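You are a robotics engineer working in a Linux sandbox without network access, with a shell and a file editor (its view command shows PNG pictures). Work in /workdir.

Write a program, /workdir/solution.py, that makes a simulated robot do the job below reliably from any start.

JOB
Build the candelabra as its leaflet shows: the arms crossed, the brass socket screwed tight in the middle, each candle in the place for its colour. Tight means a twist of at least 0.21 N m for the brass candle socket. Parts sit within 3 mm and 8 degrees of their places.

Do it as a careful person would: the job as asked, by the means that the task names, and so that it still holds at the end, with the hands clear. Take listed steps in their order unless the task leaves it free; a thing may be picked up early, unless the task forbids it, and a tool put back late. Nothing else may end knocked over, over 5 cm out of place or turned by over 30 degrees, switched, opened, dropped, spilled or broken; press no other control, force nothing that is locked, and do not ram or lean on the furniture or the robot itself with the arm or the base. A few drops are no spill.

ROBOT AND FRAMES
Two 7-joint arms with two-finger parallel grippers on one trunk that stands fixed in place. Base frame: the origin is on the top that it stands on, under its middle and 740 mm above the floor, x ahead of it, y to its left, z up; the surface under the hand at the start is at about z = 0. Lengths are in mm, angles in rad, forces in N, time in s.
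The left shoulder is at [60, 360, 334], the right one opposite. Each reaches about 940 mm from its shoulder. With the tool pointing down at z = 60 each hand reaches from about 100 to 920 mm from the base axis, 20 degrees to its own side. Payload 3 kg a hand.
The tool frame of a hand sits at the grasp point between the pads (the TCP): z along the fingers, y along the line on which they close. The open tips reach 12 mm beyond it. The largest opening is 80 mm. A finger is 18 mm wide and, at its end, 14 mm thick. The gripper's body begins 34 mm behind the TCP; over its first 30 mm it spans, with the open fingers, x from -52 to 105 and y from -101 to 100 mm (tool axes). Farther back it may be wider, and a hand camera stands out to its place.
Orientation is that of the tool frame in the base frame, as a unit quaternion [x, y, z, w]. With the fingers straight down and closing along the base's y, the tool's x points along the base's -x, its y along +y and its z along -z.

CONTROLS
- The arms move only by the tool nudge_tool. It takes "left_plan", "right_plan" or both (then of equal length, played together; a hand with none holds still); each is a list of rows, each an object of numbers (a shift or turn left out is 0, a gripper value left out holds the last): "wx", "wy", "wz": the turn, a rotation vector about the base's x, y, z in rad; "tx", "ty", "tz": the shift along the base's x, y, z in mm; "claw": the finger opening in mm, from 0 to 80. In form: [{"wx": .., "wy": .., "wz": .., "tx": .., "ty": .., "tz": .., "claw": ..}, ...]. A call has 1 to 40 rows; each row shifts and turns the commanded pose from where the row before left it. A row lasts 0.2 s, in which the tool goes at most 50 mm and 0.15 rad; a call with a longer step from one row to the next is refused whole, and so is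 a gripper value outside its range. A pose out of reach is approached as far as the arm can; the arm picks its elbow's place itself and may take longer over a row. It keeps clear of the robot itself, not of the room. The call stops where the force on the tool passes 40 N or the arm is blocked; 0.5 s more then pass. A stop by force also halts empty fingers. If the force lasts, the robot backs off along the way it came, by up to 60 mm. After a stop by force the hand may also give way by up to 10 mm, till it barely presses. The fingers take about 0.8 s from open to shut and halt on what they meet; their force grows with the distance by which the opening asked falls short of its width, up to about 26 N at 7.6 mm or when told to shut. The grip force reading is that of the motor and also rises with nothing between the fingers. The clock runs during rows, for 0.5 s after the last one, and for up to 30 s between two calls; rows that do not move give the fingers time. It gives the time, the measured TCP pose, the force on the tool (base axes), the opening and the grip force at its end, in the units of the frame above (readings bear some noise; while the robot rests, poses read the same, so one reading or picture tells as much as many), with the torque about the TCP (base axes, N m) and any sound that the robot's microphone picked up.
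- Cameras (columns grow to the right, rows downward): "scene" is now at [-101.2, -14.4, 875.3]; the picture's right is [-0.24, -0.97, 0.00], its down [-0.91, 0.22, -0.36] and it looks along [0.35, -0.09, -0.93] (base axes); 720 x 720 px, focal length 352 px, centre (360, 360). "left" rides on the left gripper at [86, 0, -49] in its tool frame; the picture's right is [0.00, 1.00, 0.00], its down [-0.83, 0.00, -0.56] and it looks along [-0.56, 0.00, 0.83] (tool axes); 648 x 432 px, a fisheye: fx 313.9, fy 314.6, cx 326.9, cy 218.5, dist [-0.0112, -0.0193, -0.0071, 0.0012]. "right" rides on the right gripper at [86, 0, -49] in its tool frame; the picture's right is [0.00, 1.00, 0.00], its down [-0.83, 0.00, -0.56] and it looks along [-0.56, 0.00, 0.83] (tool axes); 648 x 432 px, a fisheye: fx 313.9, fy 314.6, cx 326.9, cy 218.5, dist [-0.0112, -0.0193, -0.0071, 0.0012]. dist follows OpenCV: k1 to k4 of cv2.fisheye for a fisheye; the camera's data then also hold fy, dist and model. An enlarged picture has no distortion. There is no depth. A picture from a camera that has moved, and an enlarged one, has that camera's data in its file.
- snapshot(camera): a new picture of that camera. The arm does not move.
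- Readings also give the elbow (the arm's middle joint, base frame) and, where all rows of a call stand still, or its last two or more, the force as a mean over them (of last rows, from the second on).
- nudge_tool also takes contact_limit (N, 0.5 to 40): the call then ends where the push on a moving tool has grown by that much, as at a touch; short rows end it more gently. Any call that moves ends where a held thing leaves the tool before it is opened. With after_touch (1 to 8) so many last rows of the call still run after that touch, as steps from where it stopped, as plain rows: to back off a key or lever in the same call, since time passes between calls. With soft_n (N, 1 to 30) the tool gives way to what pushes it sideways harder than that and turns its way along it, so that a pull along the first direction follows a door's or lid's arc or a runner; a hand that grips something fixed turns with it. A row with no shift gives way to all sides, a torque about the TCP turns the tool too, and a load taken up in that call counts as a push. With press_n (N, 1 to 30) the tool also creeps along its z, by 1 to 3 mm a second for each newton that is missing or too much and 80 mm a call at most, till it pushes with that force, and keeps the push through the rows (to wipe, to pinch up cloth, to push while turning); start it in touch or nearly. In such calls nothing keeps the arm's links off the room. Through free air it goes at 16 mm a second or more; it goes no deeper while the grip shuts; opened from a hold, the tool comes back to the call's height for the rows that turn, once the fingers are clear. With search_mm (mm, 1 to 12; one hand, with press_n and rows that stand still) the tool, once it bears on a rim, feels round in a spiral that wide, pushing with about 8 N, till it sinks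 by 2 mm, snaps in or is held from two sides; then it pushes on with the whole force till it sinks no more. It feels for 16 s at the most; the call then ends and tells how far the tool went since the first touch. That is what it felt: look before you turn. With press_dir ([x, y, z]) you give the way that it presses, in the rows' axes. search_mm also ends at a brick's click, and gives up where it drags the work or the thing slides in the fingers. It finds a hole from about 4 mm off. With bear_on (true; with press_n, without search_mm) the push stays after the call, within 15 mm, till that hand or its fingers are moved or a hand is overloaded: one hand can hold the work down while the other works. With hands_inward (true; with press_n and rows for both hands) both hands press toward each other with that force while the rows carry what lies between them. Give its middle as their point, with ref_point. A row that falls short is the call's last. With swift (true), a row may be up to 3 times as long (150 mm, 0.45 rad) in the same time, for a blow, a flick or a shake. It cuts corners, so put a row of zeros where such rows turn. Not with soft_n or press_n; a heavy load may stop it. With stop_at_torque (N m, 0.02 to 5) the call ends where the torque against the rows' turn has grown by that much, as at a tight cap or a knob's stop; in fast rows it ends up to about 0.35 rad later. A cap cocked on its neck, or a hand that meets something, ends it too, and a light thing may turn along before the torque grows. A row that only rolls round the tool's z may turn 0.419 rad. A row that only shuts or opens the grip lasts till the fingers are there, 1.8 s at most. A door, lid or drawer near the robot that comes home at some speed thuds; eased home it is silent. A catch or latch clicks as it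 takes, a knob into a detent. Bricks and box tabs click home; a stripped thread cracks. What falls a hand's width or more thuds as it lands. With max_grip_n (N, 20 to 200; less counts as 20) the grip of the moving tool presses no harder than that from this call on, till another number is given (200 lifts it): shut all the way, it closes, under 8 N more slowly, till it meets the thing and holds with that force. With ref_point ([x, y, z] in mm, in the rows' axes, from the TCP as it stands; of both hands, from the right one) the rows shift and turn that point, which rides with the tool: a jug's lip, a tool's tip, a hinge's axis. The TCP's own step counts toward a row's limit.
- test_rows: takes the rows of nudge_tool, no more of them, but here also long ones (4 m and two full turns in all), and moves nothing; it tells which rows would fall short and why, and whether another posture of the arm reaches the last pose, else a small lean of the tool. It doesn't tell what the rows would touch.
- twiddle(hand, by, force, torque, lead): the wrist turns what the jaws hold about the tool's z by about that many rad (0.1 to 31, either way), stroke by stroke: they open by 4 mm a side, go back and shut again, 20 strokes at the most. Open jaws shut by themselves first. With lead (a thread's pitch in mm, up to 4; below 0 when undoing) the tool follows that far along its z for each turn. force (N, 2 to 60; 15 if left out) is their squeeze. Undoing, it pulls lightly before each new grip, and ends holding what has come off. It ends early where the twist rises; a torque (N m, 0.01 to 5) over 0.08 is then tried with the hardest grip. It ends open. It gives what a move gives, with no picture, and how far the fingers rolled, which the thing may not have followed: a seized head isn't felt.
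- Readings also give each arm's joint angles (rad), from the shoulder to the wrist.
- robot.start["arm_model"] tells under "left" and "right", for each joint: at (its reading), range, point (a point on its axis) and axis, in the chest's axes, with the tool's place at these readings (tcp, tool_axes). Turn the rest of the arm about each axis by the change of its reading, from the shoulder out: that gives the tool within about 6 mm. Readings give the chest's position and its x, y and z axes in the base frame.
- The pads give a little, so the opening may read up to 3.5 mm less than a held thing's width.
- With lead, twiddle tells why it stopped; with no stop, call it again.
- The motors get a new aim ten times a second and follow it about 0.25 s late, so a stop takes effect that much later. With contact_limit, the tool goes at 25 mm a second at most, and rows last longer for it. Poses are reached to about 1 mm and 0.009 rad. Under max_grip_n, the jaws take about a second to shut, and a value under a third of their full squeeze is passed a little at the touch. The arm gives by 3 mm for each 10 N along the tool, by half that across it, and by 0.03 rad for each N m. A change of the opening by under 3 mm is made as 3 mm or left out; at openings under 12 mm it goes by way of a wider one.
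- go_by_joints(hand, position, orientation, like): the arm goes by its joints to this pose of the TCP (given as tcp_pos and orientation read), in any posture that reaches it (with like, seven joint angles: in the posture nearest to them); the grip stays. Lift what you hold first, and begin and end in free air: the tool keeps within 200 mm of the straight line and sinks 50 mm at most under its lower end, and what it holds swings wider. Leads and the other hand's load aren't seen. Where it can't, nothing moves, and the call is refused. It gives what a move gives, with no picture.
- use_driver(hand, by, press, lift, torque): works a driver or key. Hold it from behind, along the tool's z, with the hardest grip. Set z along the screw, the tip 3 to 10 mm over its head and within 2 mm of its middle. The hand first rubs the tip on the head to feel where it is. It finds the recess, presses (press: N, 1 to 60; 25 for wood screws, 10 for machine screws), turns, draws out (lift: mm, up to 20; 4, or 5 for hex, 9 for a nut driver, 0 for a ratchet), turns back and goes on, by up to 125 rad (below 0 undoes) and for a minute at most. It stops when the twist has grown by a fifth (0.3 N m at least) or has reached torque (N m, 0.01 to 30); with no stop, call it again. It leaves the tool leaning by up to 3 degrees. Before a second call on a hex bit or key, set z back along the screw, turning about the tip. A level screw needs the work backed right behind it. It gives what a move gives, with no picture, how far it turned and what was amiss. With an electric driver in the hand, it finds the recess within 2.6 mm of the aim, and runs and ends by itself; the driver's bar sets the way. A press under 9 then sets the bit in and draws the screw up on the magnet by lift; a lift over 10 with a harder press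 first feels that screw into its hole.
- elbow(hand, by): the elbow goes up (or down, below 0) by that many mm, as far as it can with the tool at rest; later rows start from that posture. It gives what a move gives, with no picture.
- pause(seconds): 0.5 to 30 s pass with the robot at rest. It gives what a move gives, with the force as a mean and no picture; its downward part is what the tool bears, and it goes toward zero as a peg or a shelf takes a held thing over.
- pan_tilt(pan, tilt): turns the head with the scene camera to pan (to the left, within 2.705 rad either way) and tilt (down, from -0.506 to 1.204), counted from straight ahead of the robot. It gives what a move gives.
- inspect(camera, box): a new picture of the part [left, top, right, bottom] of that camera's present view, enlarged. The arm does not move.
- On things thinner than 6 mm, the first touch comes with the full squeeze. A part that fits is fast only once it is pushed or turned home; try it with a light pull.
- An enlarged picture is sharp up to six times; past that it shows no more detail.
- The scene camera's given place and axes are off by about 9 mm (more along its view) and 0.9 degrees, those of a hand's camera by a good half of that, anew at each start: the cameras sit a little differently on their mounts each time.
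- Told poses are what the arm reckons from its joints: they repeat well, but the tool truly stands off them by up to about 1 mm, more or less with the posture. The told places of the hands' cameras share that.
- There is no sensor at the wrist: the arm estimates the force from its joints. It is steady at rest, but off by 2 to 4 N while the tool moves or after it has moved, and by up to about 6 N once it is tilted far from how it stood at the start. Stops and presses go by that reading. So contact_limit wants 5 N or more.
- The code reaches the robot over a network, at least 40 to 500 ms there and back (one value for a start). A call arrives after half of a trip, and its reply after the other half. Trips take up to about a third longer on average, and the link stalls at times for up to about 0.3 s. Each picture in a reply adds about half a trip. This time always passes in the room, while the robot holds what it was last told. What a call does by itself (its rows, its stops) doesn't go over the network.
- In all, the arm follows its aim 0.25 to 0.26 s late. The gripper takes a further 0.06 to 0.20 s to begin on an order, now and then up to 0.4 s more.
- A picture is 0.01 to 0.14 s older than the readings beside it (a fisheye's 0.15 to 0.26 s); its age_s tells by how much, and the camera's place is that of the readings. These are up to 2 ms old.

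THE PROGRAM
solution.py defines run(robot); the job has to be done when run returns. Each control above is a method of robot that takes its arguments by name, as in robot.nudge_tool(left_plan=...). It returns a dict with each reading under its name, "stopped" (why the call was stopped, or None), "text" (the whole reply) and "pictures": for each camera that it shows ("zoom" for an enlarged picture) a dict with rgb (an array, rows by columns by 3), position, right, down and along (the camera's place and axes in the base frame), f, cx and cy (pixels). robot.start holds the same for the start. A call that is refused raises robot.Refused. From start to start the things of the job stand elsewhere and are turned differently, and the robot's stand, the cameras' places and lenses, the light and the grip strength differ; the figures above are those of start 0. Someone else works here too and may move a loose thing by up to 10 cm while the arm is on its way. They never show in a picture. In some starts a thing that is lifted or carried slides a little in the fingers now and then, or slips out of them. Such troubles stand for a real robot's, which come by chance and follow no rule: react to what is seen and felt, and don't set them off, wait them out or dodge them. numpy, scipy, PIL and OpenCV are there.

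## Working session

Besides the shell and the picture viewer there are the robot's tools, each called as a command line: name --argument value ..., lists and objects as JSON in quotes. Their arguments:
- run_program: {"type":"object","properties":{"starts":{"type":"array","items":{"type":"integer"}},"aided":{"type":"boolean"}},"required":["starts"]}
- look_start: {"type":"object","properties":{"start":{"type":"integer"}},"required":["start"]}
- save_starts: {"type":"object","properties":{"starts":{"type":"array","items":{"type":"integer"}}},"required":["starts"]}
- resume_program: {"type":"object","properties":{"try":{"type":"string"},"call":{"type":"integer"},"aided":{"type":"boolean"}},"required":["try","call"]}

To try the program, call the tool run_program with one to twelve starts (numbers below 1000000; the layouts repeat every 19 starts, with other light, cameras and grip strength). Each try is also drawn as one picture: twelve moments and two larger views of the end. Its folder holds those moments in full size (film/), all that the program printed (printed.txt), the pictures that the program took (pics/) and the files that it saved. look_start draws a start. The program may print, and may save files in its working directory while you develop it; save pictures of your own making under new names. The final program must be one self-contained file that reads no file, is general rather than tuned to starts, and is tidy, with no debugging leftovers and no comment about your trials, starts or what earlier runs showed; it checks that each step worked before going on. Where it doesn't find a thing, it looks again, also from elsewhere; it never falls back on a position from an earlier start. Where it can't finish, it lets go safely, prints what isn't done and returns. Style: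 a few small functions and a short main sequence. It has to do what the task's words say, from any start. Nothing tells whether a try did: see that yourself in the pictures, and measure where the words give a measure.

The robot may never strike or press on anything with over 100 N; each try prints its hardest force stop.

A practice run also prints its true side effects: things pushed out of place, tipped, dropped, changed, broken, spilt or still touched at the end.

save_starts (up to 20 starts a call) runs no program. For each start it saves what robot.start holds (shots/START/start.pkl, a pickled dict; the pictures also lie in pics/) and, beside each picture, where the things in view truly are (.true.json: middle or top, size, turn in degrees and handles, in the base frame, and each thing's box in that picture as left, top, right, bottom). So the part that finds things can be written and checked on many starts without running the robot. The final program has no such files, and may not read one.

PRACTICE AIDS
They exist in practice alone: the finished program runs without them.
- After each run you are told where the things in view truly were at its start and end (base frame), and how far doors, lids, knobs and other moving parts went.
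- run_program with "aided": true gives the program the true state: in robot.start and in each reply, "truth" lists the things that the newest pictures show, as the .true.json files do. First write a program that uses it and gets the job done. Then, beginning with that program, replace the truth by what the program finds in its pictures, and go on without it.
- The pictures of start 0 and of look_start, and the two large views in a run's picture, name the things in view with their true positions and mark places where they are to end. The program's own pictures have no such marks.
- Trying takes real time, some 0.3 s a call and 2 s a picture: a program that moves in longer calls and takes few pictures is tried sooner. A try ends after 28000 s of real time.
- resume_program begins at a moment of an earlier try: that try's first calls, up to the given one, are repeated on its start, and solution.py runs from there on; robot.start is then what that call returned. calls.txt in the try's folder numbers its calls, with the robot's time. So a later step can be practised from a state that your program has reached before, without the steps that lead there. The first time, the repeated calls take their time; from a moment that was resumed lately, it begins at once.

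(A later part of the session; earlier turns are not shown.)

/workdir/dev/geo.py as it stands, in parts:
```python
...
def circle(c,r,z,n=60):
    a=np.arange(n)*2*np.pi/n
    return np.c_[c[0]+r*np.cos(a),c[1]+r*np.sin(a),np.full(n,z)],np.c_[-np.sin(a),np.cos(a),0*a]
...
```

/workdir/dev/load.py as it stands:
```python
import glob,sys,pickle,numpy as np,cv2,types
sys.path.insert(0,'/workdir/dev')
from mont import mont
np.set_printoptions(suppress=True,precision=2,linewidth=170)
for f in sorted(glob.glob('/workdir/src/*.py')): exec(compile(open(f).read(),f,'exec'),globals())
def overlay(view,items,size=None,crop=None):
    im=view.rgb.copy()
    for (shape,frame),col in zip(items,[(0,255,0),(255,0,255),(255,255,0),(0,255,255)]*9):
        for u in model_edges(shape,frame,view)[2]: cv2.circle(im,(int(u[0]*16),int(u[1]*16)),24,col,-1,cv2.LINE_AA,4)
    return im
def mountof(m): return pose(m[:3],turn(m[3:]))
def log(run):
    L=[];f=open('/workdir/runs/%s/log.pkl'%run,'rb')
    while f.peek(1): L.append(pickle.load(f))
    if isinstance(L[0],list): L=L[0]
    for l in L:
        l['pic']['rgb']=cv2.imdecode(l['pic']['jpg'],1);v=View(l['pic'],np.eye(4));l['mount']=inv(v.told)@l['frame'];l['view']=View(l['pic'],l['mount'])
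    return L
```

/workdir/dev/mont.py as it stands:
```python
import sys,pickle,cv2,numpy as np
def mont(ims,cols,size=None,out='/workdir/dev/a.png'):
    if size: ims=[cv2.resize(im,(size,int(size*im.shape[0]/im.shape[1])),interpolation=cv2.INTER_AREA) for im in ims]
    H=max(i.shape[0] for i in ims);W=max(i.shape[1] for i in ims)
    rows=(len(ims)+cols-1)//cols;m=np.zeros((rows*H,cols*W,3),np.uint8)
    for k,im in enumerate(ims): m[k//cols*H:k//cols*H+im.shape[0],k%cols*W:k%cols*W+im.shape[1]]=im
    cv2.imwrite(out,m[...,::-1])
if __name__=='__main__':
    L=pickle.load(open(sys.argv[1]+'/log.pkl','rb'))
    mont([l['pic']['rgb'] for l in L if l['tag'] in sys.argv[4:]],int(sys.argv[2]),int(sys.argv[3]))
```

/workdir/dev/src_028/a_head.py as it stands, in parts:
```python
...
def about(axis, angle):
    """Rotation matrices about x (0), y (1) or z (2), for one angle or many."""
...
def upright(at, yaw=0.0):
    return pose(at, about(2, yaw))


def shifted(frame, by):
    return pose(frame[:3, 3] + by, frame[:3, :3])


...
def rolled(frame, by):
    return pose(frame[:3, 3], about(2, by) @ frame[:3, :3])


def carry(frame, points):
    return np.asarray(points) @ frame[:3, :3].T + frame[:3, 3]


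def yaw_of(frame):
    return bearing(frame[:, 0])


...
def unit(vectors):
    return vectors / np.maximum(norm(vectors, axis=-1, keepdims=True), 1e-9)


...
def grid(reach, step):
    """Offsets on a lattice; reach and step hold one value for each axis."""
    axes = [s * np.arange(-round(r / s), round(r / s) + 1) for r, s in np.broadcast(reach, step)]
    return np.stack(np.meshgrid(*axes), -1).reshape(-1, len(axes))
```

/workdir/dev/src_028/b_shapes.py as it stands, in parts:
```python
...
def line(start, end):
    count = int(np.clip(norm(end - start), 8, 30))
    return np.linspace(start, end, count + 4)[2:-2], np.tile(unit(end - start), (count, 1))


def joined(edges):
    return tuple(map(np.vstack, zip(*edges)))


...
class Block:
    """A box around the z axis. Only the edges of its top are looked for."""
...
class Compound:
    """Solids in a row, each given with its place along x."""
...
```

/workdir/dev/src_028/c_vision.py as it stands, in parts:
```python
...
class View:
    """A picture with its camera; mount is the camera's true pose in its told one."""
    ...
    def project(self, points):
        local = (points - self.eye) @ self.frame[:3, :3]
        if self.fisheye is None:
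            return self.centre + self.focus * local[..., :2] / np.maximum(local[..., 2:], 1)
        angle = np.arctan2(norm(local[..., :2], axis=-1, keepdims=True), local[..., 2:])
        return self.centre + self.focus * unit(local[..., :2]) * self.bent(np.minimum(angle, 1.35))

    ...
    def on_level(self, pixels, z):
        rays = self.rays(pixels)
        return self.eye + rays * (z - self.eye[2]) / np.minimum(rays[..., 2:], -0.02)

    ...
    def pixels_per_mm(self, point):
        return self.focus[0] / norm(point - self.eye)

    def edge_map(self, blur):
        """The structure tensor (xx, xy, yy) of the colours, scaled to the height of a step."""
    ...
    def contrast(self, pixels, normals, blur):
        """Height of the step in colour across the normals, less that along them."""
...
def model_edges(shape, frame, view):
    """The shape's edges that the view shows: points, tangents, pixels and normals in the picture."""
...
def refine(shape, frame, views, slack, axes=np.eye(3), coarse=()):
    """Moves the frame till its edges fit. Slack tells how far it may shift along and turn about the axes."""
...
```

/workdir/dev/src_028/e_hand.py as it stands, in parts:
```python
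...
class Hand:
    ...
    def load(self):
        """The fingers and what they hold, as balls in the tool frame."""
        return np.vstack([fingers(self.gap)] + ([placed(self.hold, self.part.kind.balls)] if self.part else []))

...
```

```bash
cd /workdir/dev; a=$(grep SCREW ../runs/028_start165/log.txt | awk '{print $1}'); ./w 028_start165 $a $((a+75)) 200; grep -E "^ *[0-9]+ .*nudge" ../runs/028_start165/log.txt | awk -v a=$a '$1>a+35 && $1<a+70' | sed -E 's/.*by=(\[[^]]*\]).*T (\[[^]]*\]).*/\1 \2/' | cut -c1-120
```

```text
475 fit sighted BRASS_SOCKET [389.59 -61.02 127.64] yaw 0.421 lean 0.002 moved [-0.5 0.26 -0.26] seen 0.77
475 SCREW 
480 l claw=46.0 -> [390.1 -61.0 198.5] F [0.8 1.2 -1.0] gap 45.8 0.0 
481 go_by l [390.09 -61.28 206.9] -> [390.2 -61.6 206.9] F [1.0 0.5 1.1] gap 45.8 0.0 q [0.98 0.13 -0.08 2.25 0.01 0.76 1.42] 
483 fit locate BRASS_SOCKET [389.51 -60.97 127.41] yaw 0.421 moved [-0.58 0.31 -0.49] seen 0.80
484 l by=[-0.58 0.31 -28.49] -> [389.9 -60.7 178.8] F [0.3 -0.4 1.3] gap 45.8 0.1 
485 l cl=10 by=[0. 0. -22.] -> [389.6 -60.9 156.4] F [0.8 1.0 1.6] gap 45.8 0.0 
486 l by=[0. 0. -1.51] -> [389.4 -61.0 155.3] F [0.6 0.7 1.7] gap 45.8 0.0 
487 l claw=0.0 -> [389.4 -61.0 155.2] F [0.4 1.3 1.9] gap 29.6 34.2 
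488 l by=[0. 0. -4.] -> [389.4 -61.0 155.2] F [-1.8 4.1 10.8] gap 29.6 35.0 
489 l stop_at_torque=0.26 by=[0. 0. -0.57 0. 0. -2.88] -> [390.2 -60.8 154.7] F [-3.0 5.0 10.9] gap 29.6 35.3 
490 l claw=42.0 -> [390.1 -60.7 154.7] F [0.0 1.5 1.5] gap 41.6 0.0 
491 l by=[0. 0. 4.57 0. 0. 2.88] -> [389.4 -61.2 154.9] F [0.4 1.3 0.3] gap 41.6 0.1 
492 l claw=0.0 -> [389.4 -61.1 154.8] F [0.4 1.6 0.2] gap 28.6 35.3 
493 l by=[0. 0. -4.] -> [389.4 -61.1 154.8] F [-1.3 4.0 6.9] gap 28.6 34.8 
494 l stop_at_torque=0.26 by=[0. 0. -0.57 0. 0. -2.88] -> [390.2 -60.5 154.0] F [0.4 1.4 6.4] gap 28.6 34.9 
495 l claw=42.0 -> [390.2 -60.5 153.9] F [-0.3 0.6 0.2] gap 41.6 0.0 
496 l by=[0. 0. 4.57 0. 0. 2.88] -> [389.8 -60.9 154.9] F [-0.4 0.1 -0.4] gap 41.6 0.0 
497 l claw=0.0 -> [389.9 -61.0 154.9] F [-0.5 -0.1 -0.3] gap 29.8 34.8 
498 l by=[0. 0. -4.] -> [389.9 -61.0 154.9] F [-2.4 2.3 6.4] gap 29.8 34.9 
499 l stop_at_torque=0.26 by=[0. 0. -0.57 0. 0. -2.88] -> [389.8 -61.3 154.2] F [-0.9 2.3 7.0] gap 29.8 35.2 
500 l claw=42.0 -> [389.8 -61.2 154.2] F [0.9 -0.2 -0.2] gap 41.8 0.0 
501 l by=[0. 0. 4.57 0. 0. 2.88] -> [390.0 -60.9 155.9] F [0.8 0.4 -0.5] gap 41.8 0.1 
502 l claw=0.0 -> [390.2 -60.9 155.7] F [3.3 0.5 -0.3] gap 28.9 35.1 
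503 l by=[0. 0. -4.] -> [390.2 -60.9 155.7] F [1.5 3.4 7.7] gap 28.9 34.7 
504 l stop_at_torque=0.26 by=[0. 0. -0.57 0. 0. -2.88] -> [389.7 -61.4 155.0] F [-0.7 3.3 7.8] gap 28.8 34.9 
505 l claw=42.0 -> [389.6 -61.4 154.9] F [0.2 0.3 0.8] gap 41.8 0.0 
506 l by=[0. 0. 4.57 0. 0. 2.88] -> [389.4 -60.6 155.8] F [-0.3 0.2 -0.3] gap 41.8 0.2 
507 l claw=0.0 -> [389.6 -61.0 155.8] F [0.2 -1.3 -0.2] gap 29.5 34.8 
508 l by=[0. 0. -4.] -> [389.7 -61.1 155.8] F [-3.0 3.1 9.2] gap 29.5 35.3 
509 l stop_at_torque=0.26 by=[0. 0. -0.57 0. 0. -2.88] -> [389.8 -61.0 155.5] F [0.3 0.6 0.9] gap 29.5 34.6 STOPPED row 24: the torque grew by the amount asked; the commanded pose is now the measured 
510 l claw=42.0 -> [389.7 -61.0 155.4] F [0.6 0.7 0.2] gap 41.5 0.0 
511 l by=[-0.29 0.03 -0.6 0. 0. 1.85] -> [390.3 -61.9 155.5] F [1.3 0.6 -0.3] gap 41.5 0.1 
512 l claw=0.0 -> [390.5 -60.9 155.3] F [0.9 3.2 0.2] gap 29.6 35.0 
513 l by=[0. 0. -4.] -> [390.5 -60.9 155.3] F [1.4 1.9 5.6] gap 29.6 35.4 
514 l by=[0. 0. 0. 0. 0. -0.05] -> [390.5 -60.9 155.3] F [0.7 2.0 8.2] gap 29.6 34.9 
515 l by=[0. 0. 0. 0. 0. -0.05] -> [390.5 -60.9 155.3] F [1.7 2.1 7.5] gap 29.6 35.1 
516 l by=[0. 0. 0. 0. 0. -0.05] -> [390.5 -61.0 155.3] F [1.7 2.4 8.5] gap 29.6 34.9 
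517 l by=[0. 0. 0. 0. 0. -0.05] -> [390.6 -61.0 155.3] F [0.3 3.4 9.1] gap 29.6 35.3 
518 l by=[0. 0. 0. 0. 0. -0.05] -> [390.5 -61.0 155.2] F [1.0 2.8 8.6] gap 29.6 34.7 
519 l by=[0. 0. 0. 0. 0. -0.05] -> [390.6 -61.1 155.2] F [0.3 2.7 8.2] gap 29.6 35.1 
520 l by=[0. 0. 0. 0. 0. -0.05] -> [390.6 -61.1 155.2] F [0.0 2.9 8.4] gap 29.6 35.0 
521 l by=[0. 0. 0. 0. 0. -0.05] -> [390.6 -61.2 155.2] F [1.9 3.9 7.8] gap 29.6 35.1 
522 l by=[0. 0. 0. 0. 0. -0.05] -> [390.6 -61.2 155.2] F [1.4 3.8 7.8] gap 29.6 34.6 
523 l by=[0. 0. 0. 0. 0. -0.05] -> [390.6 -61.2 155.2] F [0.6 3.0 8.3] gap 29.6 34.9 
524 l by=[0. 0. 0. 0. 0. -0.05] -> [390.6 -61.3 155.2] F [0.4 3.8 9.2] gap 29.6 35.7 
525 l by=[0. 0. 0. 0. 0. -0.05] -> [390.6 -61.3 155.2] F [1.5 4.2 10.0] gap 29.6 35.1 
526 l by=[0. 0. 0. 0. 0. -0.05] -> [390.6 -61.3 155.2] F [1.2 4.1 9.3] gap 29.6 34.8 
527 l by=[0. 0. 0. 0. 0. -0.05] -> [390.6 -61.4 155.1] F [1.8 3.3 9.1] gap 29.6 35.2 
528 l claw=42.0 -> [390.5 -61.4 155.1] F [1.2 1.1 0.9] gap 41.6 0.1 
529 l by=[0. 0. 4. 0. 0. 0.7] -> [389.7 -60.9 155.7] F [0.3 1.1 0.2] gap 41.6 0.1 
530 l claw=0.0 -> [390.0 -61.1 155.7] F [1.3 -0.5 0.5] gap 29.3 35.3 
531 l by=[0. 0. -4.] -> [390.0 -61.1 155.7] F [-1.7 3.5 10.1] gap 29.3 35.3 
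532 l stop_at_torque=0.26 by=[0. 0. -0.57 0. 0. -2.88] -> [389.8 -61.4 155.2] F [-2.5 3.6 10.4] gap 29.3 34.8 
533 l claw=42.0 -> [389.8 -61.4 155.1] F [-0.1 0.2 0.4] gap 42.2 0.0 
534 l by=[0. 0. 4.57 0. 0. 2.88] -> [389.9 -61.0 156.0] F [-0.2 1.6 0.0] gap 42.2 0.0 
535 l claw=0.0 -> [390.1 -61.2 156.0] F [-0.2 0.3 0.1] gap 29.6 34.7 
536 l by=[0. 0. -4.] -> [390.1 -61.2 156.0] F [-3.1 4.2 9.1] gap 29.6 35.2 
537 l stop_at_torque=0.26 by=[0. 0. -0.57 0. 0. -2.88] -> [389.6 -61.6 155.4] F [-1.3 4.7 10.3] gap 29.6 34.7 
538 l claw=42.0 -> [389.6 -61.5 155.4] F [1.6 1.9 0.1] gap 41.6 0.1 
539 l by=[0. 0. 4.57 0. 0. 2.88] -> [389.6 -61.1 155.5] F [1.4 0.4 0.1] gap 41.6 0.0 
540 l claw=0.0 -> [389.7 -61.4 155.5] F [1.9 -0.6 0.3] gap 28.6 35.1 
541 l by=[0. 0. -4.] -> [389.7 -61.4 155.5] F [-0.7 2.7 7.5] gap 28.6 34.4 
542 l stop_at_torque=0.26 by=[0. 0. -0.57 0. 0. -2.88] -> [389.9 -61.4 155.0] F [-0.9 3.0 9.5] gap 28.6 35.3 
543 l claw=42.0 -> [389.9 -61.3 154.9] F [1.1 1.3 2.2] gap 41.5 0.0 
544 l by=[0. 0. 4.57 0. 0. 2.88] -> [390.5 -60.8 156.8] F [1.1 0.9 0.4] gap 41.5 0.1 
545 l claw=0.0 -> [390.7 -61.1 156.8] F [1.7 -0.7 0.5] gap 29.8 34.9 
546 l by=[0. 0. -4.] -> [390.7 -61.1 156.8] F [1.4 2.1 9.3] gap 29.8 35.3 
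547 l stop_at_torque=0.26 by=[0. 0. -0.57 0. 0. -2.88] -> [390.2 -62.0 156.2] F [1.3 0.2 0.4] gap 29.8 34.8 STOPPED row 31: the torque grew by the amount asked; the commanded pose is now the measured 
548 l claw=42.0 -> [390.1 -62.0 156.1] F [1.2 0.6 0.2] gap 41.8 0.0 
549 l by=[-0.69 1.03 -1.3 0. 0. 2.35] -> [390.3 -60.7 154.6] F [0.2 0.6 0.4] gap 41.8 0.1 
550 l claw=0.0 -> [390.6 -61.0 154.7] F [2.7 -3.3 0.3] gap 29.4 34.7 
[-0.29  0.03 -0.6   0.    0.    1.85] [0.03, 0.08, -0.12]
[0 0 0 0 0 0] [0.12, -0.03, -0.17]
[ 0.  0. -4.  0.  0.  0.] [0.23, 0.01, -0.18]
[ 0.    0.    0.    0.    0.   -0.05] [0.28, -0.06, 0.0]
[ 0.    0.    0.    0.    0.   -0.05] [0.17, 0.04, -0.01]
[ 0.    0.    0.    0.    0.   -0.05] [0.12, 0.03, -0.1]
[ 0.    0.    0.    0.    0.   -0.05] [0.15, -0.25, -0.04]
[ 0.    0.    0.    0.    0.   -0.05] [0.11, 0.06, -0.03]
[ 0.    0.    0.    0.    0.   -0.05] [0.13, -0.03, 0.04]
[ 0.    0.    0.    0.    0.   -0.05] [0.02, -0.08, 0.07]
[ 0.    0.    0.    0.    0.   -0.05] [0.06, 0.18, 0.01]
[ 0.    0.    0.    0.    0.   -0.05] [0.05, 0.17, -0.02]
[ 0.    0.    0.    0.    0.   -0.05] [0.14, 0.0, 0.0]
[ 0.    0.    0.    0.    0.   -0.05] [-0.01, -0.03, -0.01]
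[ 0.    0.    0.    0.    0.   -0.05] [-0.11, 0.13, 0.03]
[ 0.    0.    0.    0.    0.   -0.05] [-0.07, 0.11, 0.05]
[ 0.    0.    0.    0.    0.   -0.05] [0.09, 0.2, 0.04]
[0 0 0 0 0 0] [-0.01, 0.09, 0.05]
[0.  0.  4.  0.  0.  0.7] [-0.11, 0.0, -0.02]
[0 0 0 0 0 0] [-0.02, 0.07, 0.04]
[ 0.  0. -4.  0.  0.  0.] [0.04, 0.12, 0.02]
[ 0.    0.   -0.57  0.    0.   -2.88] [0.18, -0.1, -0.05]
[0 0 0 0 0 0] [0.15, -0.16, -0.06]
[0.   0.   4.57 0.   0.   2.88] [-0.08, 0.03, -0.06]
[0 0 0 0 0 0] [-0.08, -0.03, -0.06]
[ 0.  0. -4.  0.  0.  0.] [-0.05, 0.03, -0.07]
[ 0.    0.   -0.57  0.    0.   -2.88] [-0.03, 0.11, -0.02]
[0 0 0 0 0 0] [-0.07, 0.03, -0.04]
[0.   0.   4.57 0.   0.   2.88] [0.01, 0.16, 0.18]
[0 0 0 0 0 0] [0.02, 0.11, 0.17]
[ 0.  0. -4.  0.  0.  0.] [0.04, 0.14, 0.18]
[ 0.    0.   -0.57  0.    0.   -2.88] [0.13, 0.07, 0.04]
[0 0 0 0 0 0] [0.05, 0.02, 0.03]
[0.   0.   4.57 0.   0.   2.88] [-0.04, 0.0, -0.1]
```

```bash
cd /workdir/dev; cat > t75.py <<'E'
import re,numpy as np
TRUE={'027_start152':-71.3,'027_start153':93,'027_start154':-75,'027_start155':40.7,'027_start156':179,'027_start158':73,'027_start159':119,'027_start160':158,
'028_start161':162,'028_start162':165,'028_start163':-3,'028_start164':120,'028_start165':-60,'028_start166':168.7,'028_start167':-84,'028_start168':124,'028_start169':-60,'028_start170':91,'028_start176':175,'028_start195':175}
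if __name__=='__main__':
  for run,t in TRUE.items():
    out=[];step=-1
    for l in open('/workdir/runs/%s/log.txt'%run):
        m=re.search(r'FILL (\d+)',l)
        if m: step=int(m[1])
        if 'SCREW' in l: out.append('|S')
        m=re.search(r'(orient_stem|refine measure_peg FOOT|sighted LONG_ARM|sighted SHORT_ARM|orient_arm LONG|orient_arm SHORT).* yaw (\S+)',l)
        if m and step<7:
            e=(np.degrees(float(m[2]))-t+45)%90-45
            if m[1].startswith('refine') and step>3: continue
            out.append({'orient_stem':'o','refine measure_peg FOOT':'p%d'%step,'sighted LONG_ARM':'L','sighted SHORT_ARM':'S','orient_arm LONG':'l','orient_arm SHORT':'s'}[m[1]]+'%+.1f'%e)
    print(run[-3:],' '.join(out))
E
python t75.py
```

```text
152 o-1.7 o-3.7 p0-1.6 p1+1.8 L+1.8 p2+1.3 p3-3.0 S-3.3 |S l+0.6 s-5.0
153 o+0.8 p0-0.5 p1-0.4 L-0.7 p2-1.7 p3+1.8 S+1.7 |S l-1.5 s-0.4
154 o-3.3 p0-2.2 p1-2.6 L-2.7 p2+1.0 p3-2.9 S-3.0 l-2.8 s-3.0 |S l-4.2 s-5.5
155 o-5.1 o+0.2 p0-1.6 p1-2.0 L-2.3 p2-2.1 p3-0.3 S-0.2 |S l-3.5 s-2.4
156 o+2.3 o+0.6 p0-1.3 p1+3.2 L+3.1 p2+3.4 p3+0.3 S+0.5 l+3.0 s+0.6 |S l+1.5 s-1.7
158 o-2.2 p0-2.6 o-2.0 p1+1.2 L+1.1 p2+2.1 p3-2.0 S-2.0 |S l+0.5 s-3.3
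159 o+4.7 o-2.6 p0-0.2 p1+1.4 L+1.2 p2-3.6 l+1.4 l+1.3 p3+0.2 S+0.1 |S l+0.1 s-1.7
160 o-8.2 o+0.7 p0+1.5 p1+0.5 L+0.6 p2-0.5 p3+2.9 S+3.0 |S l-0.1 s+1.8
161 o+0.5 p0-0.3 p1-1.5 L-1.5 p2+1.9 p3-0.3 S-0.1 |S l-2.6 s-1.8
162 o-15.7 o-1.0 p0-0.3 p1-2.6 L-2.6 p2-1.5 p3+0.3 S+0.5 |S l-4.8 s-2.5
163 o+12.4 p0+8.6 p1+12.4 p1+12.4 p1+12.4 p1+11.8 L+11.9 p2+11.5 p3+8.3 S+8.2 |S l+10.4 s+6.2
164 o+19.4 o-0.6 p0-0.4 p1+1.3 L+1.2 p2-1.0 p3+1.3 S+1.2 |S l+0.2 s-0.3
165 o-7.3 o-5.9 p0-0.4 p1-4.5 L-4.7 p2-3.9 p3-5.9 S-5.9 |S l-5.8 s-7.2
166 o+0.5 o-3.5 o+2.5 p0+2.6 p1+1.4 L+1.5 p2-0.2 p3+2.3 S+2.2 |S l+0.3 s+0.1
167 o+1.6 o+3.0 p0+4.0 p1+2.9 L+2.8 p2+4.1 p3+1.9 S+1.8 |S l+1.6 s-0.4
168 o-4.0 p0+0.0 p1-1.0 L-0.9 p2-0.1 p3-1.6 S-1.7 |S l-2.4 s-4.0
169 o-24.3 o-6.0 p0-4.6 p1-4.0 L-4.2 p2-4.2 p3-3.6 S-3.2 |S l-5.2 s-4.7
170 o-1.0 o-0.9 p0-1.1 p1-0.9 L-0.8 p2-3.5 l-0.9 p3-1.1 S-1.0 l-0.9 s-1.1 |S l-1.8 s-2.4
176 o+1.2 p0+0.5 p1+3.1 L+3.3 p2+3.4 p3+0.4 S+0.6 |S l+1.7 s-2.0
195 o-0.6 p0-0.4 p1+0.1 L+0.1 p2+1.9 l+0.3 p3-0.9 S-0.6 |S l-0.6 s-1.9
```

```bash
cd /workdir/dev; cat > t76.py <<'E'
from load import *
from t75 import TRUE
import os
D=[]
for run,t in TRUE.items():
    if run.endswith('163'): continue
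    L=log(run);k=[i for i,l in enumerate(L) if l['tag']=='orient_stem' and i<next(j for j,m in enumerate(L) if m['tag']=='sighted' and m['name']=='LONG_ARM')][-1]
    near=[j for j,l in enumerate(L) if l['tag']=='measure_peg_near' and l['name']=='FOOT'][:4]
    pegs=[(next(L[i] for i in range(j,0,-1) if L[i]['tag']=='measure_peg'),L[j]) for j in near]
    D.append(dict(run=run,true=np.radians(t),o=L[k],pegs=pegs))
for d in D:
    for l in [d['o']]+[x for p in d['pegs'] for x in p]:
        l.pop('view',None);l['pic'].pop('rgb',None)
pickle.dump(D,open('stems.pk','wb'))
E
python t76.py; cat > t77.py <<'E'
from load import *
D=pickle.load(open('stems.pk','rb'))
def view(l):
    p=dict(l['pic']);p['rgb']=cv2.imdecode(p['jpg'],1);v=View(p,l['mount']);v.cover=l['cover'];return v
if __name__=='__main__':
  ims=[]
  for d in D:
    if d['run'][-3:] in('165','169','167'):
        for l in(d['o'],d['pegs'][0][1],d['pegs'][1][1]):
            v=view(l);T=upright(l['T'][:3,3],d['true']);im=overlay(v,[(STEM,T)]) if l is not d['o'] else v.rgb;u=v.project(carry(T,(0,0,121))).astype(int);im=cv2.copyMakeBorder(im,250,250,250,250,0)
            ims.append(im[u[1]+250-200:u[1]+250+220,u[0]+250-210:u[0]+250+210])
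  cv2.imwrite('a.png',np.vstack([np.hstack(ims[i:i+3]) for i in(0,3,6)])[...,::-1])
E
python t77.py
```

```text
(no output)
```

View /workdir/dev/a.png

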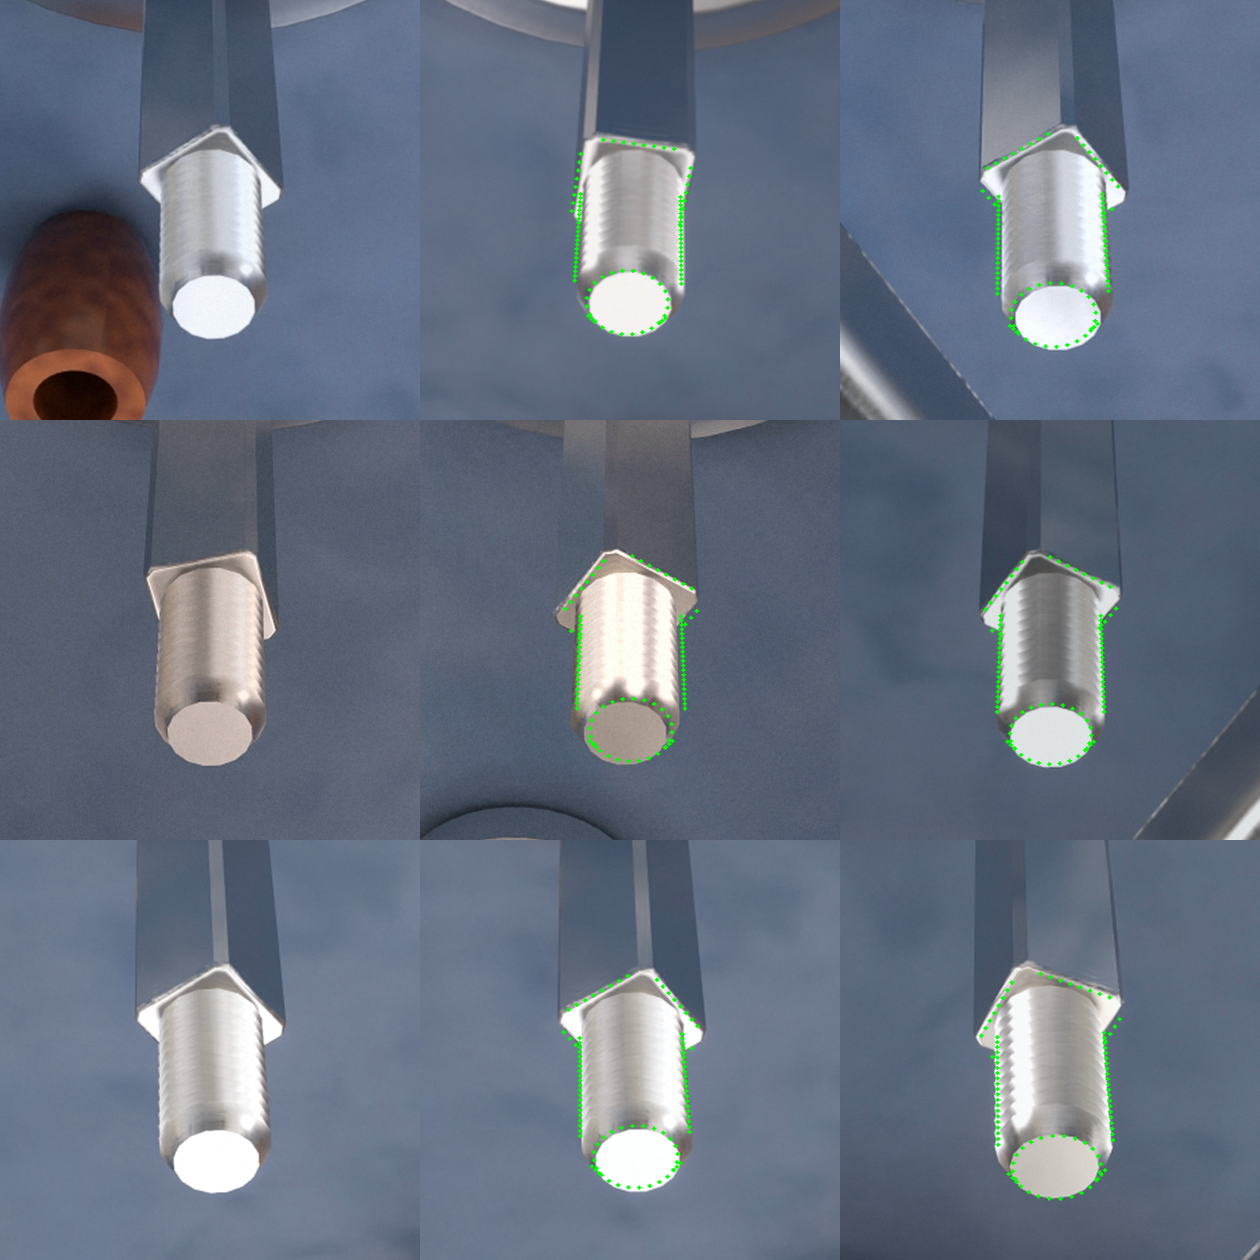

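```bash
cd /workdir/dev; cat > t78.py <<'E'
from t77 import *
import load
V=[(d['true'],l['T'],view(l)) for d in D for l in [d['o']]+[p[1] for p in d['pegs'][:4]]]
def err(T,t): return (np.degrees(yaw_of(T)-t)+45)%90-45
def stats(name,e):
    e=np.array(e);print(name,'mean %.2f sd %.2f p90 %.2f max %.2f'%(e.mean(),e.std(),np.percentile(abs(e),90),abs(e).max()),flush=True);return e
if __name__=='__main__':
  stats('now',[err(T,t) for t,T,v in V])
  for w,top in((8.82,119.5),(9,119.5),(9,119.2),(8.4,120),(8.82,120),(9,120)):
    S=Compound((Block(w,w,29.5,top),0),(THREAD,0))
    for sl in(.3,):
        stats('%s %s %s'%(w,top,sl),[err(refine(S,T,[v],(1,1,1,0,0,sl))[0],t) for t,T,v in V])
        B=Compound((Block(w,w,29.5,top),0),(THREAD,0))
E
OMP_NUM_THREADS=1 python t78.py
```

```text
now mean -0.48 sd 2.30 p90 3.93 max 5.98
8.82 119.5 0.3 mean -0.38 sd 3.48 p90 5.79 max 7.02
9 119.5 0.3 mean 0.32 sd 3.35 p90 5.63 max 6.94
9 119.2 0.3 mean 0.15 sd 2.90 p90 4.93 max 6.52
8.4 120 0.3 mean -0.78 sd 6.10 p90 9.61 max 15.18
8.82 120 0.3 mean -0.58 sd 5.81 p90 10.32 max 13.49
9 120 0.3 mean -0.10 sd 4.46 p90 8.50 max 10.97
```

```bash
cd /workdir/dev; cat > t79.py <<'E'
from t78 import *
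def squared(frame,view,S,blur,band,tol,p):
    points,tangents,pixels,normals=model_edges(S,frame,view)
    k=abs(carry(inv(frame),points)[:,2]-S.pieces[0][0].high[2])<.01
    points,tangents,pixels,normals=points[k],tangents[k],pixels[k],normals[k]
    scale=view.pixels_per_mm(points[0])
    px=(pixels[:,None]+np.linspace(-band,band,15)[:,None]*scale*normals[:,None])
    xx,xy,yy=cv2.split(cv2.remap(view.edge_map(blur*scale),px.astype(np.float32),None,cv2.INTER_LINEAR))
    a=np.arctan2(2*xy,xx-yy)/2;w=np.hypot(2*xy,xx-yy)**p
    z=points[0,2];d=view.on_level(px+np.dstack([-np.sin(a),np.cos(a)]),z)-view.on_level(px,z)
    off=(np.arctan2(d[...,1],d[...,0])-yaw_of(frame)+np.pi/4)%(np.pi/2)-np.pi/4
    c=np.linspace(-.2,.2,161);s=(w*np.exp(-.5*((off-c[:,None,None])/tol)**2)).sum((1,2))
    return rolled(frame,c[s.argmax()])
if __name__=='__main__':
  for w,top in((9,119.5),):
    S=Compound((Block(w,w,29.5,top),0),(THREAD,0))
    for blur,band,tol,p in product((.1,.2,.3),(.5,.9),(.03,.08),(.5,1)):
        stats(str((w,top,blur,band,tol,p)),[err(squared(T,v,S,blur,band,tol,p),t) for t,T,v in V])
E
OMP_NUM_THREADS=1 python t79.py
```

```text
(9, 119.5, 0.1, 0.5, 0.03, 0.5) mean 0.27 sd 1.45 p90 1.88 max 9.27
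(9, 119.5, 0.1, 0.5, 0.03, 1) mean 0.27 sd 1.48 p90 1.98 max 9.27
(9, 119.5, 0.1, 0.5, 0.08, 0.5) mean 0.17 sd 1.24 p90 1.63 max 7.55
(9, 119.5, 0.1, 0.5, 0.08, 1) mean 0.20 sd 1.27 p90 1.68 max 7.40
(9, 119.5, 0.1, 0.9, 0.03, 0.5) mean 0.33 sd 1.60 p90 1.83 max 8.98
(9, 119.5, 0.1, 0.9, 0.03, 1) mean 0.29 sd 1.61 p90 1.97 max 7.92
(9, 119.5, 0.1, 0.9, 0.08, 0.5) mean 0.18 sd 1.26 p90 1.75 max 6.11
(9, 119.5, 0.1, 0.9, 0.08, 1) mean 0.17 sd 1.19 p90 1.69 max 4.46
(9, 119.5, 0.2, 0.5, 0.03, 0.5) mean 0.29 sd 1.46 p90 1.80 max 8.98
(9, 119.5, 0.2, 0.5, 0.03, 1) mean 0.31 sd 1.46 p90 1.76 max 8.98
(9, 119.5, 0.2, 0.5, 0.08, 0.5) mean 0.23 sd 1.40 p90 1.74 max 8.98
(9, 119.5, 0.2, 0.5, 0.08, 1) mean 0.27 sd 1.42 p90 1.65 max 8.69
(9, 119.5, 0.2, 0.9, 0.03, 0.5) mean 0.57 sd 2.20 p90 2.05 max 12.36
(9, 119.5, 0.2, 0.9, 0.03, 1) mean 0.64 sd 2.95 p90 2.44 max 15.33
(9, 119.5, 0.2, 0.9, 0.08, 0.5) mean 0.39 sd 2.01 p90 1.94 max 11.93
(9, 119.5, 0.2, 0.9, 0.08, 1) mean 0.28 sd 2.39 p90 1.87 max 12.23
(9, 119.5, 0.3, 0.5, 0.03, 0.5) mean 0.30 sd 2.09 p90 2.58 max 11.05
(9, 119.5, 0.3, 0.5, 0.03, 1) mean 0.34 sd 2.60 p90 2.52 max 13.46
(9, 119.5, 0.3, 0.5, 0.08, 0.5) mean 0.33 sd 1.91 p90 2.41 max 9.84
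(9, 119.5, 0.3, 0.5, 0.08, 1) mean 0.43 sd 2.02 p90 2.47 max 9.27
(9, 119.5, 0.3, 0.9, 0.03, 0.5) mean 0.21 sd 3.61 p90 3.48 max 13.24
(9, 119.5, 0.3, 0.9, 0.03, 1) mean 0.19 sd 3.69 p90 3.65 max 12.88
(9, 119.5, 0.3, 0.9, 0.08, 0.5) mean 0.37 sd 3.44 p90 3.02 max 14.38
(9, 119.5, 0.3, 0.9, 0.08, 1) mean 0.39 sd 3.40 p90 3.10 max 13.66
```

```bash
cd /workdir/dev; cat > t80.py <<'E'
from t78 import *
def squared(frame,view,S,blur,band,tol,p,lim):
    points,tangents,pixels,normals=model_edges(S,frame,view)
    k=(abs(points[:,2]-frame[2,3]-S.pieces[0][0].high[2])<.1)&(abs(tangents@unit((view.eye-frame[:3,3])*(1,1,0)))<lim)
    points,tangents,pixels,normals=points[k],tangents[k],pixels[k],normals[k]
    scale=view.pixels_per_mm(points[0])
    px=(pixels[:,None]+np.linspace(-band,band,15)[:,None]*scale*normals[:,None])
    xx,xy,yy=cv2.split(cv2.remap(view.edge_map(blur*scale),px.astype(np.float32),None,cv2.INTER_LINEAR))
    a=np.arctan2(2*xy,xx-yy)/2;w=np.hypot(2*xy,xx-yy)**p
    z=points[0,2];d=view.on_level(px+np.dstack([-np.sin(a),np.cos(a)]),z)-view.on_level(px,z)
    off=(np.arctan2(d[...,1],d[...,0])-np.arctan2(tangents[:,1],tangents[:,0])[:,None]+np.pi/2)%(np.pi)-np.pi/2
    c=np.linspace(-.2,.2,161);s=(w*np.exp(-.5*((off-c[:,None,None])/tol)**2)).sum((1,2))
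    return rolled(frame,c[s.argmax()])
S=Compound((Block(8.82,8.82,29.5,119.5),0),(THREAD,0))
for blur,band,tol,p,lim in product((.07,.12),(.6,.9),(.08,.15),(1,),(.75,.85)):
    e=stats(str((blur,band,tol,p,lim)),[err(squared(T,v,S,blur,band,tol,p,lim),t) for t,T,v in V])
e=np.array([err(squared(T,v,S,.1,.9,.1,1,.8),t) for t,T,v in V]).reshape(-1,5)
for d,r in zip(D,e): print(d['run'][-3:],r.round(1))
E
OMP_NUM_THREADS=1 python t80.py
```

```text
(0.07, 0.6, 0.08, 1, 0.75) mean -0.21 sd 2.25 p90 3.66 max 6.47
(0.07, 0.6, 0.08, 1, 0.85) mean -0.23 sd 2.21 p90 3.51 max 6.47
(0.07, 0.6, 0.15, 1, 0.75) mean -0.19 sd 1.89 p90 3.34 max 4.95
(0.07, 0.6, 0.15, 1, 0.85) mean -0.17 sd 1.84 p90 3.24 max 4.95
(0.07, 0.9, 0.08, 1, 0.75) mean -0.21 sd 2.24 p90 3.74 max 6.47
(0.07, 0.9, 0.08, 1, 0.85) mean -0.21 sd 2.20 p90 3.41 max 6.47
(0.07, 0.9, 0.15, 1, 0.75) mean -0.16 sd 1.89 p90 3.38 max 5.24
(0.07, 0.9, 0.15, 1, 0.85) mean -0.13 sd 1.83 p90 3.35 max 5.24
(0.12, 0.6, 0.08, 1, 0.75) mean -0.30 sd 2.16 p90 3.14 max 7.18
(0.12, 0.6, 0.08, 1, 0.85) mean -0.30 sd 2.14 p90 3.14 max 7.18
(0.12, 0.6, 0.15, 1, 0.75) mean -0.37 sd 1.77 p90 2.79 max 5.46
(0.12, 0.6, 0.15, 1, 0.85) mean -0.33 sd 1.71 p90 2.67 max 5.46
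(0.12, 0.9, 0.08, 1, 0.75) mean -0.27 sd 2.15 p90 3.02 max 7.18
(0.12, 0.9, 0.08, 1, 0.85) mean -0.28 sd 2.13 p90 3.02 max 7.18
(0.12, 0.9, 0.15, 1, 0.75) mean -0.30 sd 1.75 p90 2.69 max 5.38
(0.12, 0.9, 0.15, 1, 0.85) mean -0.26 sd 1.69 p90 2.59 max 5.38
152 [ 0.  -2.7 -1.4 -2.2  1.7]
153 [-5.4 -0.5  1.1 -6.  -0.8]
154 [-0.4  2.1  1.7 -3.6 -0.3]
155 [-3.7  2.7  1.2 -1.   2.5]
156 [ 0.7 -2.  -1.9 -0.8 -0.3]
158 [ 0.7  2.8  0.1 -2.9 -1.7]
159 [ 2.  -1.3  1.4  2.   2.9]
160 [ 2.5  0.7 -1.2  0.1  1.2]
161 [ 1.8  0.8 -1.1 -0.6  2.6]
162 [ 0.4 -1.3  3.9  3.1 -0.1]
164 [-1.9 -6.2 -2.1 -1.7  0.6]
165 [-0.9 -0.8 -0.8 -1.4 -2.3]
166 [-1.7 -0.8  0.5 -4.8  0.3]
167 [ 0.1 -0.6 -2.3 -1.7  1.4]
168 [ 4.2  0.9 -0.3  0.7  0.1]
169 [ 1.5 -0.9 -0.2 -1.8 -3. ]
170 [-0.3 -0.5 -0.8  0.1  2. ]
176 [-1.3  0.9  0.5 -0.4  0.4]
195 [-0.2 -0.2  0.7 -0.7  1.7]
```

```bash
cd /workdir/dev; cat > t81.py <<'E'
from t78 import *
class Bar(Block):
    def __init__(s,a,c,t,top,inner=True,outer=True,vert=True):
        Block.__init__(s,2*a,2*a,29.5,top-t);s.a=a;s.c=c
        E=[]
        for k in range(4):
            R=about(2,k*np.pi/2)
            L=[]
            if outer: L.append(((a,c-a,top-t),(a,a-c,top-t)))
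            if inner: L.append(((a-t,c-a,top),(a-t,a-c,top)))
            if vert: L+=[((a,y,top-16),(a,y,top)) for y in(c-a,a-c)]
            E+=[line(R@p,R@q) for p,q in L]
        s.lines=joined(E)
    def holds(s,p): return Block.holds(s,p)&(abs(p[...,:2]).sum(-1)<2*s.a-s.c-.05)
def search(S,T,v,blur=.1,yaws=np.arange(-.16,.161,.01),reach=.7,step=.1):
    best=(0,T);offsets=grid((reach,reach,0),step)
    for y in yaws:
        f=rolled(T,y);points,_,_,normals=model_edges(S,f,v)
        c=v.contrast(v.project(points+offsets[:,None]),normals,blur*v.pixels_per_mm(carry(T,(0,0,120))));s=(c/(c+15)).mean(1)
        if s.max()>best[0]: best=(s.max(),shifted(f,offsets[s.argmax()]))
    return best
if __name__=='__main__':
  for a,c,t,top in((4.5,.5,.5,120),(4.4,.5,.4,120),(4.5,.4,.4,120),(4.5,.6,.4,120),(4.4,.4,.4,120),(4.5,.5,.3,120),(4.4,.6,.5,120)):
    S=Compound((Bar(a,c,t,top),0),(THREAD,0))
    R=[search(S,T,v) for t,T,v in V[::2]]
    stats(str((a,c,t,top))+' score %.3f'%np.mean([r[0] for r in R]),[err(r[1],t) for r,(t,T,v) in zip(R,V[::2])])
E
OMP_NUM_THREADS=1 python t81.py
```

```text
(4.5, 0.5, 0.5, 120) score 0.518 mean -0.49 sd 3.73 p90 7.88 max 8.59
(4.4, 0.5, 0.4, 120) score 0.524 mean -0.04 sd 2.93 p90 2.87 max 9.69
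(4.5, 0.4, 0.4, 120) score 0.513 mean -0.64 sd 5.06 p90 7.74 max 8.08
(4.5, 0.6, 0.4, 120) score 0.534 mean -0.12 sd 3.28 p90 7.99 max 9.69
(4.4, 0.4, 0.4, 120) score 0.519 mean -0.20 sd 3.61 p90 6.01 max 8.55
(4.5, 0.5, 0.3, 120) score 0.517 mean -0.47 sd 4.08 p90 7.70 max 8.20
(4.4, 0.6, 0.5, 120) score 0.529 mean 0.41 sd 3.20 p90 6.44 max 9.69
```

```bash
cd /workdir/dev; cat > t82.py <<'E'
from t81 import *
ims=[]
for t,T,v in [V[i] for i in(55,56,57,65,66,75)]:
    # centre on the thread's top first
    F=upright(T[:3,3],t);F=refine(THREAD,F,[v],(1,1,0,0,0,0))[0]
    g=np.stack(np.meshgrid(np.linspace(-8,8,420),np.linspace(8,-8,420)),-1);P=carry(F,np.insert(g,2,120,2))
    im=cv2.remap(v.rgb,v.project(P).astype(np.float32),None,cv2.INTER_CUBIC)
    for a in(4,4.5):
        for sx,sy in product((-1,1),(-1,1)):
            for x,y in((a*sx,2*sy),(2*sx,a*sy),(a*sx,a*sy)): cv2.circle(im,(int(210+x*26.2),int(210-y*26.2)),1,(255,0,0),-1)
    ims.append(im)
cv2.imwrite('a.png',np.vstack([np.hstack(ims[:3]),np.hstack(ims[3:])])[...,::-1])
E
python t82.py
```

```text
(no output)
```

View /workdir/dev/a.png

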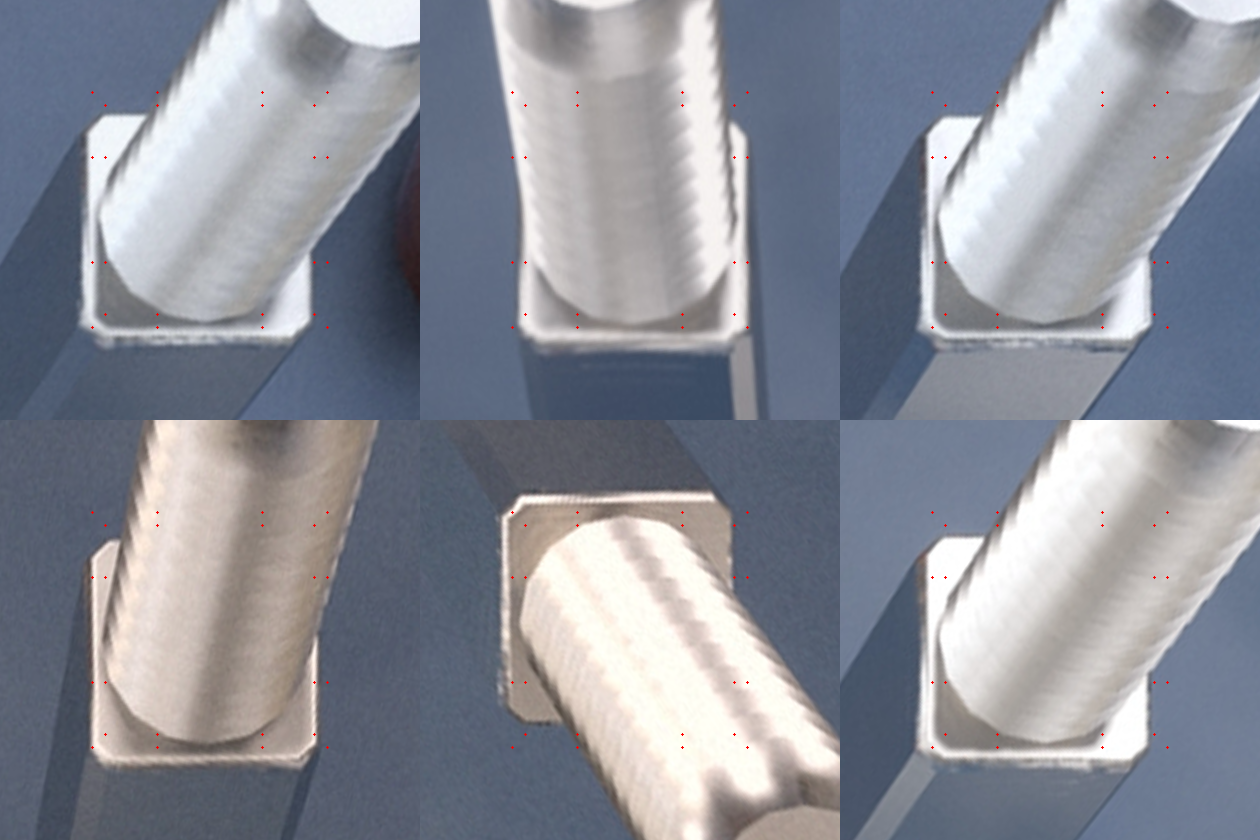

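```bash
cd /workdir/dev; cat > t83.py <<'E'
from t78 import *
def squared(frame,view,half=3.6,lo=3.5,hi=5.4,R=4.3,p=2,z=119.3,blur=1):
    along,across=np.meshgrid(np.arange(-half,half+.01,.1),np.arange(lo,hi,.06))
    strip=np.dstack([across,along,0*along+z]);strips=np.vstack([strip@about(2,k*np.pi/2) for k in range(4)])
    eye=carry(inv(frame),view.eye);far=unit(eye[:2])
    free=(strips[...,:2]@far>0)&(norm(strips[...,:2],axis=2)>R-.3)|(abs(strips[...,:2]@(far[::-1]*(1,-1)))>R)
    free=(free[1:]&free[:-1]);n=len(strip);free[n-1::n]=False
    grey=cv2.GaussianBlur(view.rgb.astype(np.float32),(0,0),blur)
    def sharp(f):
        im=cv2.remap(grey,view.project(carry(f,strips)).astype(np.float32),None,cv2.INTER_LINEAR)
        return (abs((np.diff(im,axis=0)*free[...,None]).sum(1))**p).sum()
    return max((rolled(frame,y) for y in np.arange(-.16,.16,.004)),key=sharp)
if __name__=='__main__':
  for k in({},dict(p=4),dict(R=0),dict(R=4.6),dict(half=3.2),dict(half=4),dict(blur=.5),dict(blur=2),dict(lo=3,hi=6)):
    stats(str(k),[err(squared(T,v,**k),t) for t,T,v in V])
  e=np.array([err(squared(T,v),t) for t,T,v in V]).reshape(-1,5)
  for d,r in zip(D,e): print(d['run'][-3:],r.round(1))
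E
OMP_NUM_THREADS=1 python t83.py
```

```text
{} mean 0.09 sd 2.40 p90 1.69 max 10.90
{'p': 4} mean -0.20 sd 2.84 p90 2.89 max 11.29
{'R': 0} mean -0.03 sd 1.78 p90 1.49 max 10.90
{'R': 4.6} mean 0.04 sd 2.53 p90 2.07 max 11.06
{'half': 3.2} mean 0.06 sd 2.39 p90 1.89 max 10.90
{'half': 4} mean 0.05 sd 2.45 p90 1.88 max 11.06
{'blur': 0.5} mean 0.11 sd 2.31 p90 1.34 max 11.29
{'blur': 2} mean -0.06 sd 2.59 p90 2.72 max 10.78
{'lo': 3, 'hi': 6} mean 0.14 sd 1.58 p90 1.64 max 8.21
152 [-0.7 -1.4  0.   6.6  1.1]
153 [ 0.5 -1.  -0.2 -0.3 -0.3]
154 [ 1.6 -0.4 -0.3  7.2 -0.2]
155 [-0.1  0.2 -0.9 -9.4 -0.7]
156 [ 0.1  0.3 -1.1 10.9  0.3]
158 [ 0.3  1.3 -0.9 -0.6 -0.2]
159 [-1.7  1.   0.7 -2.2  0.9]
160 [ 0.7  0.2  0.2 -0.2 -1.9]
161 [ 0.5  0.9 -1.5  0.2  1.1]
162 [ 0.5 -0.5  1.2  0.6 -0.4]
164 [ 0.1  0.2  0.4 -0.1  0.9]
165 [-1.3  0.1 -1.8  0.7  1.2]
166 [ 0.2 -0.6  0.3  0.2 -0.9]
167 [0.3 1.2 0.6 0.5 0.5]
168 [-0.6  0.3  0.2  8.2 -1.2]
169 [-1.6 -1.7  0.5 -0.5 -1.5]
170 [ -0.6  -0.6  -0.  -10.8  -0.4]
176 [ 0.7  0.5  0.4 -0.3  0.9]
195 [ 0.8  0.6  0.1 -0.4  0.9]
```

```bash
cd /workdir/dev; cat > t84.py <<'E'
from t78 import *
W=[x for i,x in enumerate(V) if i%5 in(0,2,4)]
def squared(frame,view,half=3.6,lo=3,hi=6,step=.05,lag=1,p=2,blur=0):
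    strip=np.stack(np.mgrid[lo:hi:step,-half:half+.01:.1,119.3:120],-1)[:,:,0]
    rgb=view.rgb.astype(np.float32)
    if blur: rgb=cv2.GaussianBlur(rgb,(0,0),blur)
    def sharp(f):
        prof=np.array([cv2.remap(rgb,view.project(carry(rolled(f,y),strip)).astype(np.float32),None,cv2.INTER_LINEAR).mean(1) for y in np.arange(4)*np.pi/2])
        return (abs(prof[:,lag:]-prof[:,:-lag])**p).sum()
    return max((rolled(frame,y) for y in np.arange(-.2,.2,.005)),key=sharp)
if __name__=='__main__':
  for k in({},dict(lag=2),dict(lag=3),dict(p=1.5),dict(p=3),dict(half=3),dict(half=4.2),dict(lo=3.5,hi=5.5),dict(lo=3.8,hi=5.8),dict(lo=2.5,hi=6.5),dict(step=.1),dict(blur=1)):
    stats(str(k),[err(squared(T,v,**k),t) for t,T,v in W])
  stats('displaced',[err(squared(shifted(rolled(T,np.random.uniform(-.06,.06)),np.random.uniform(-.5,.5,3)),v),t) for t,T,v in W])
E
OMP_NUM_THREADS=1 python t84.py
```

```text
{} mean 0.05 sd 0.72 p90 1.07 max 2.06
{'lag': 2} mean 0.07 sd 0.73 p90 1.14 max 2.06
{'lag': 3} mean 0.03 sd 0.75 p90 1.19 max 2.06
{'p': 1.5} mean 0.01 sd 0.72 p90 1.07 max 1.96
{'p': 3} mean -0.00 sd 0.99 p90 1.63 max 2.98
{'half': 3} mean 0.05 sd 0.80 p90 1.20 max 2.63
{'half': 4.2} mean 0.04 sd 0.72 p90 1.02 max 2.06
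{'lo': 3.5, 'hi': 5.5} mean 0.04 sd 0.71 p90 1.07 max 1.77
{'lo': 3.8, 'hi': 5.8} mean 0.02 sd 0.70 p90 1.07 max 1.77
{'lo': 2.5, 'hi': 6.5} mean 0.05 sd 0.72 p90 1.07 max 2.06
{'step': 0.1} mean 0.06 sd 0.74 p90 1.14 max 2.06
{'blur': 1} mean -0.09 sd 0.89 p90 1.43 max 2.35
displaced mean 0.05 sd 0.73 p90 1.08 max 2.37
```

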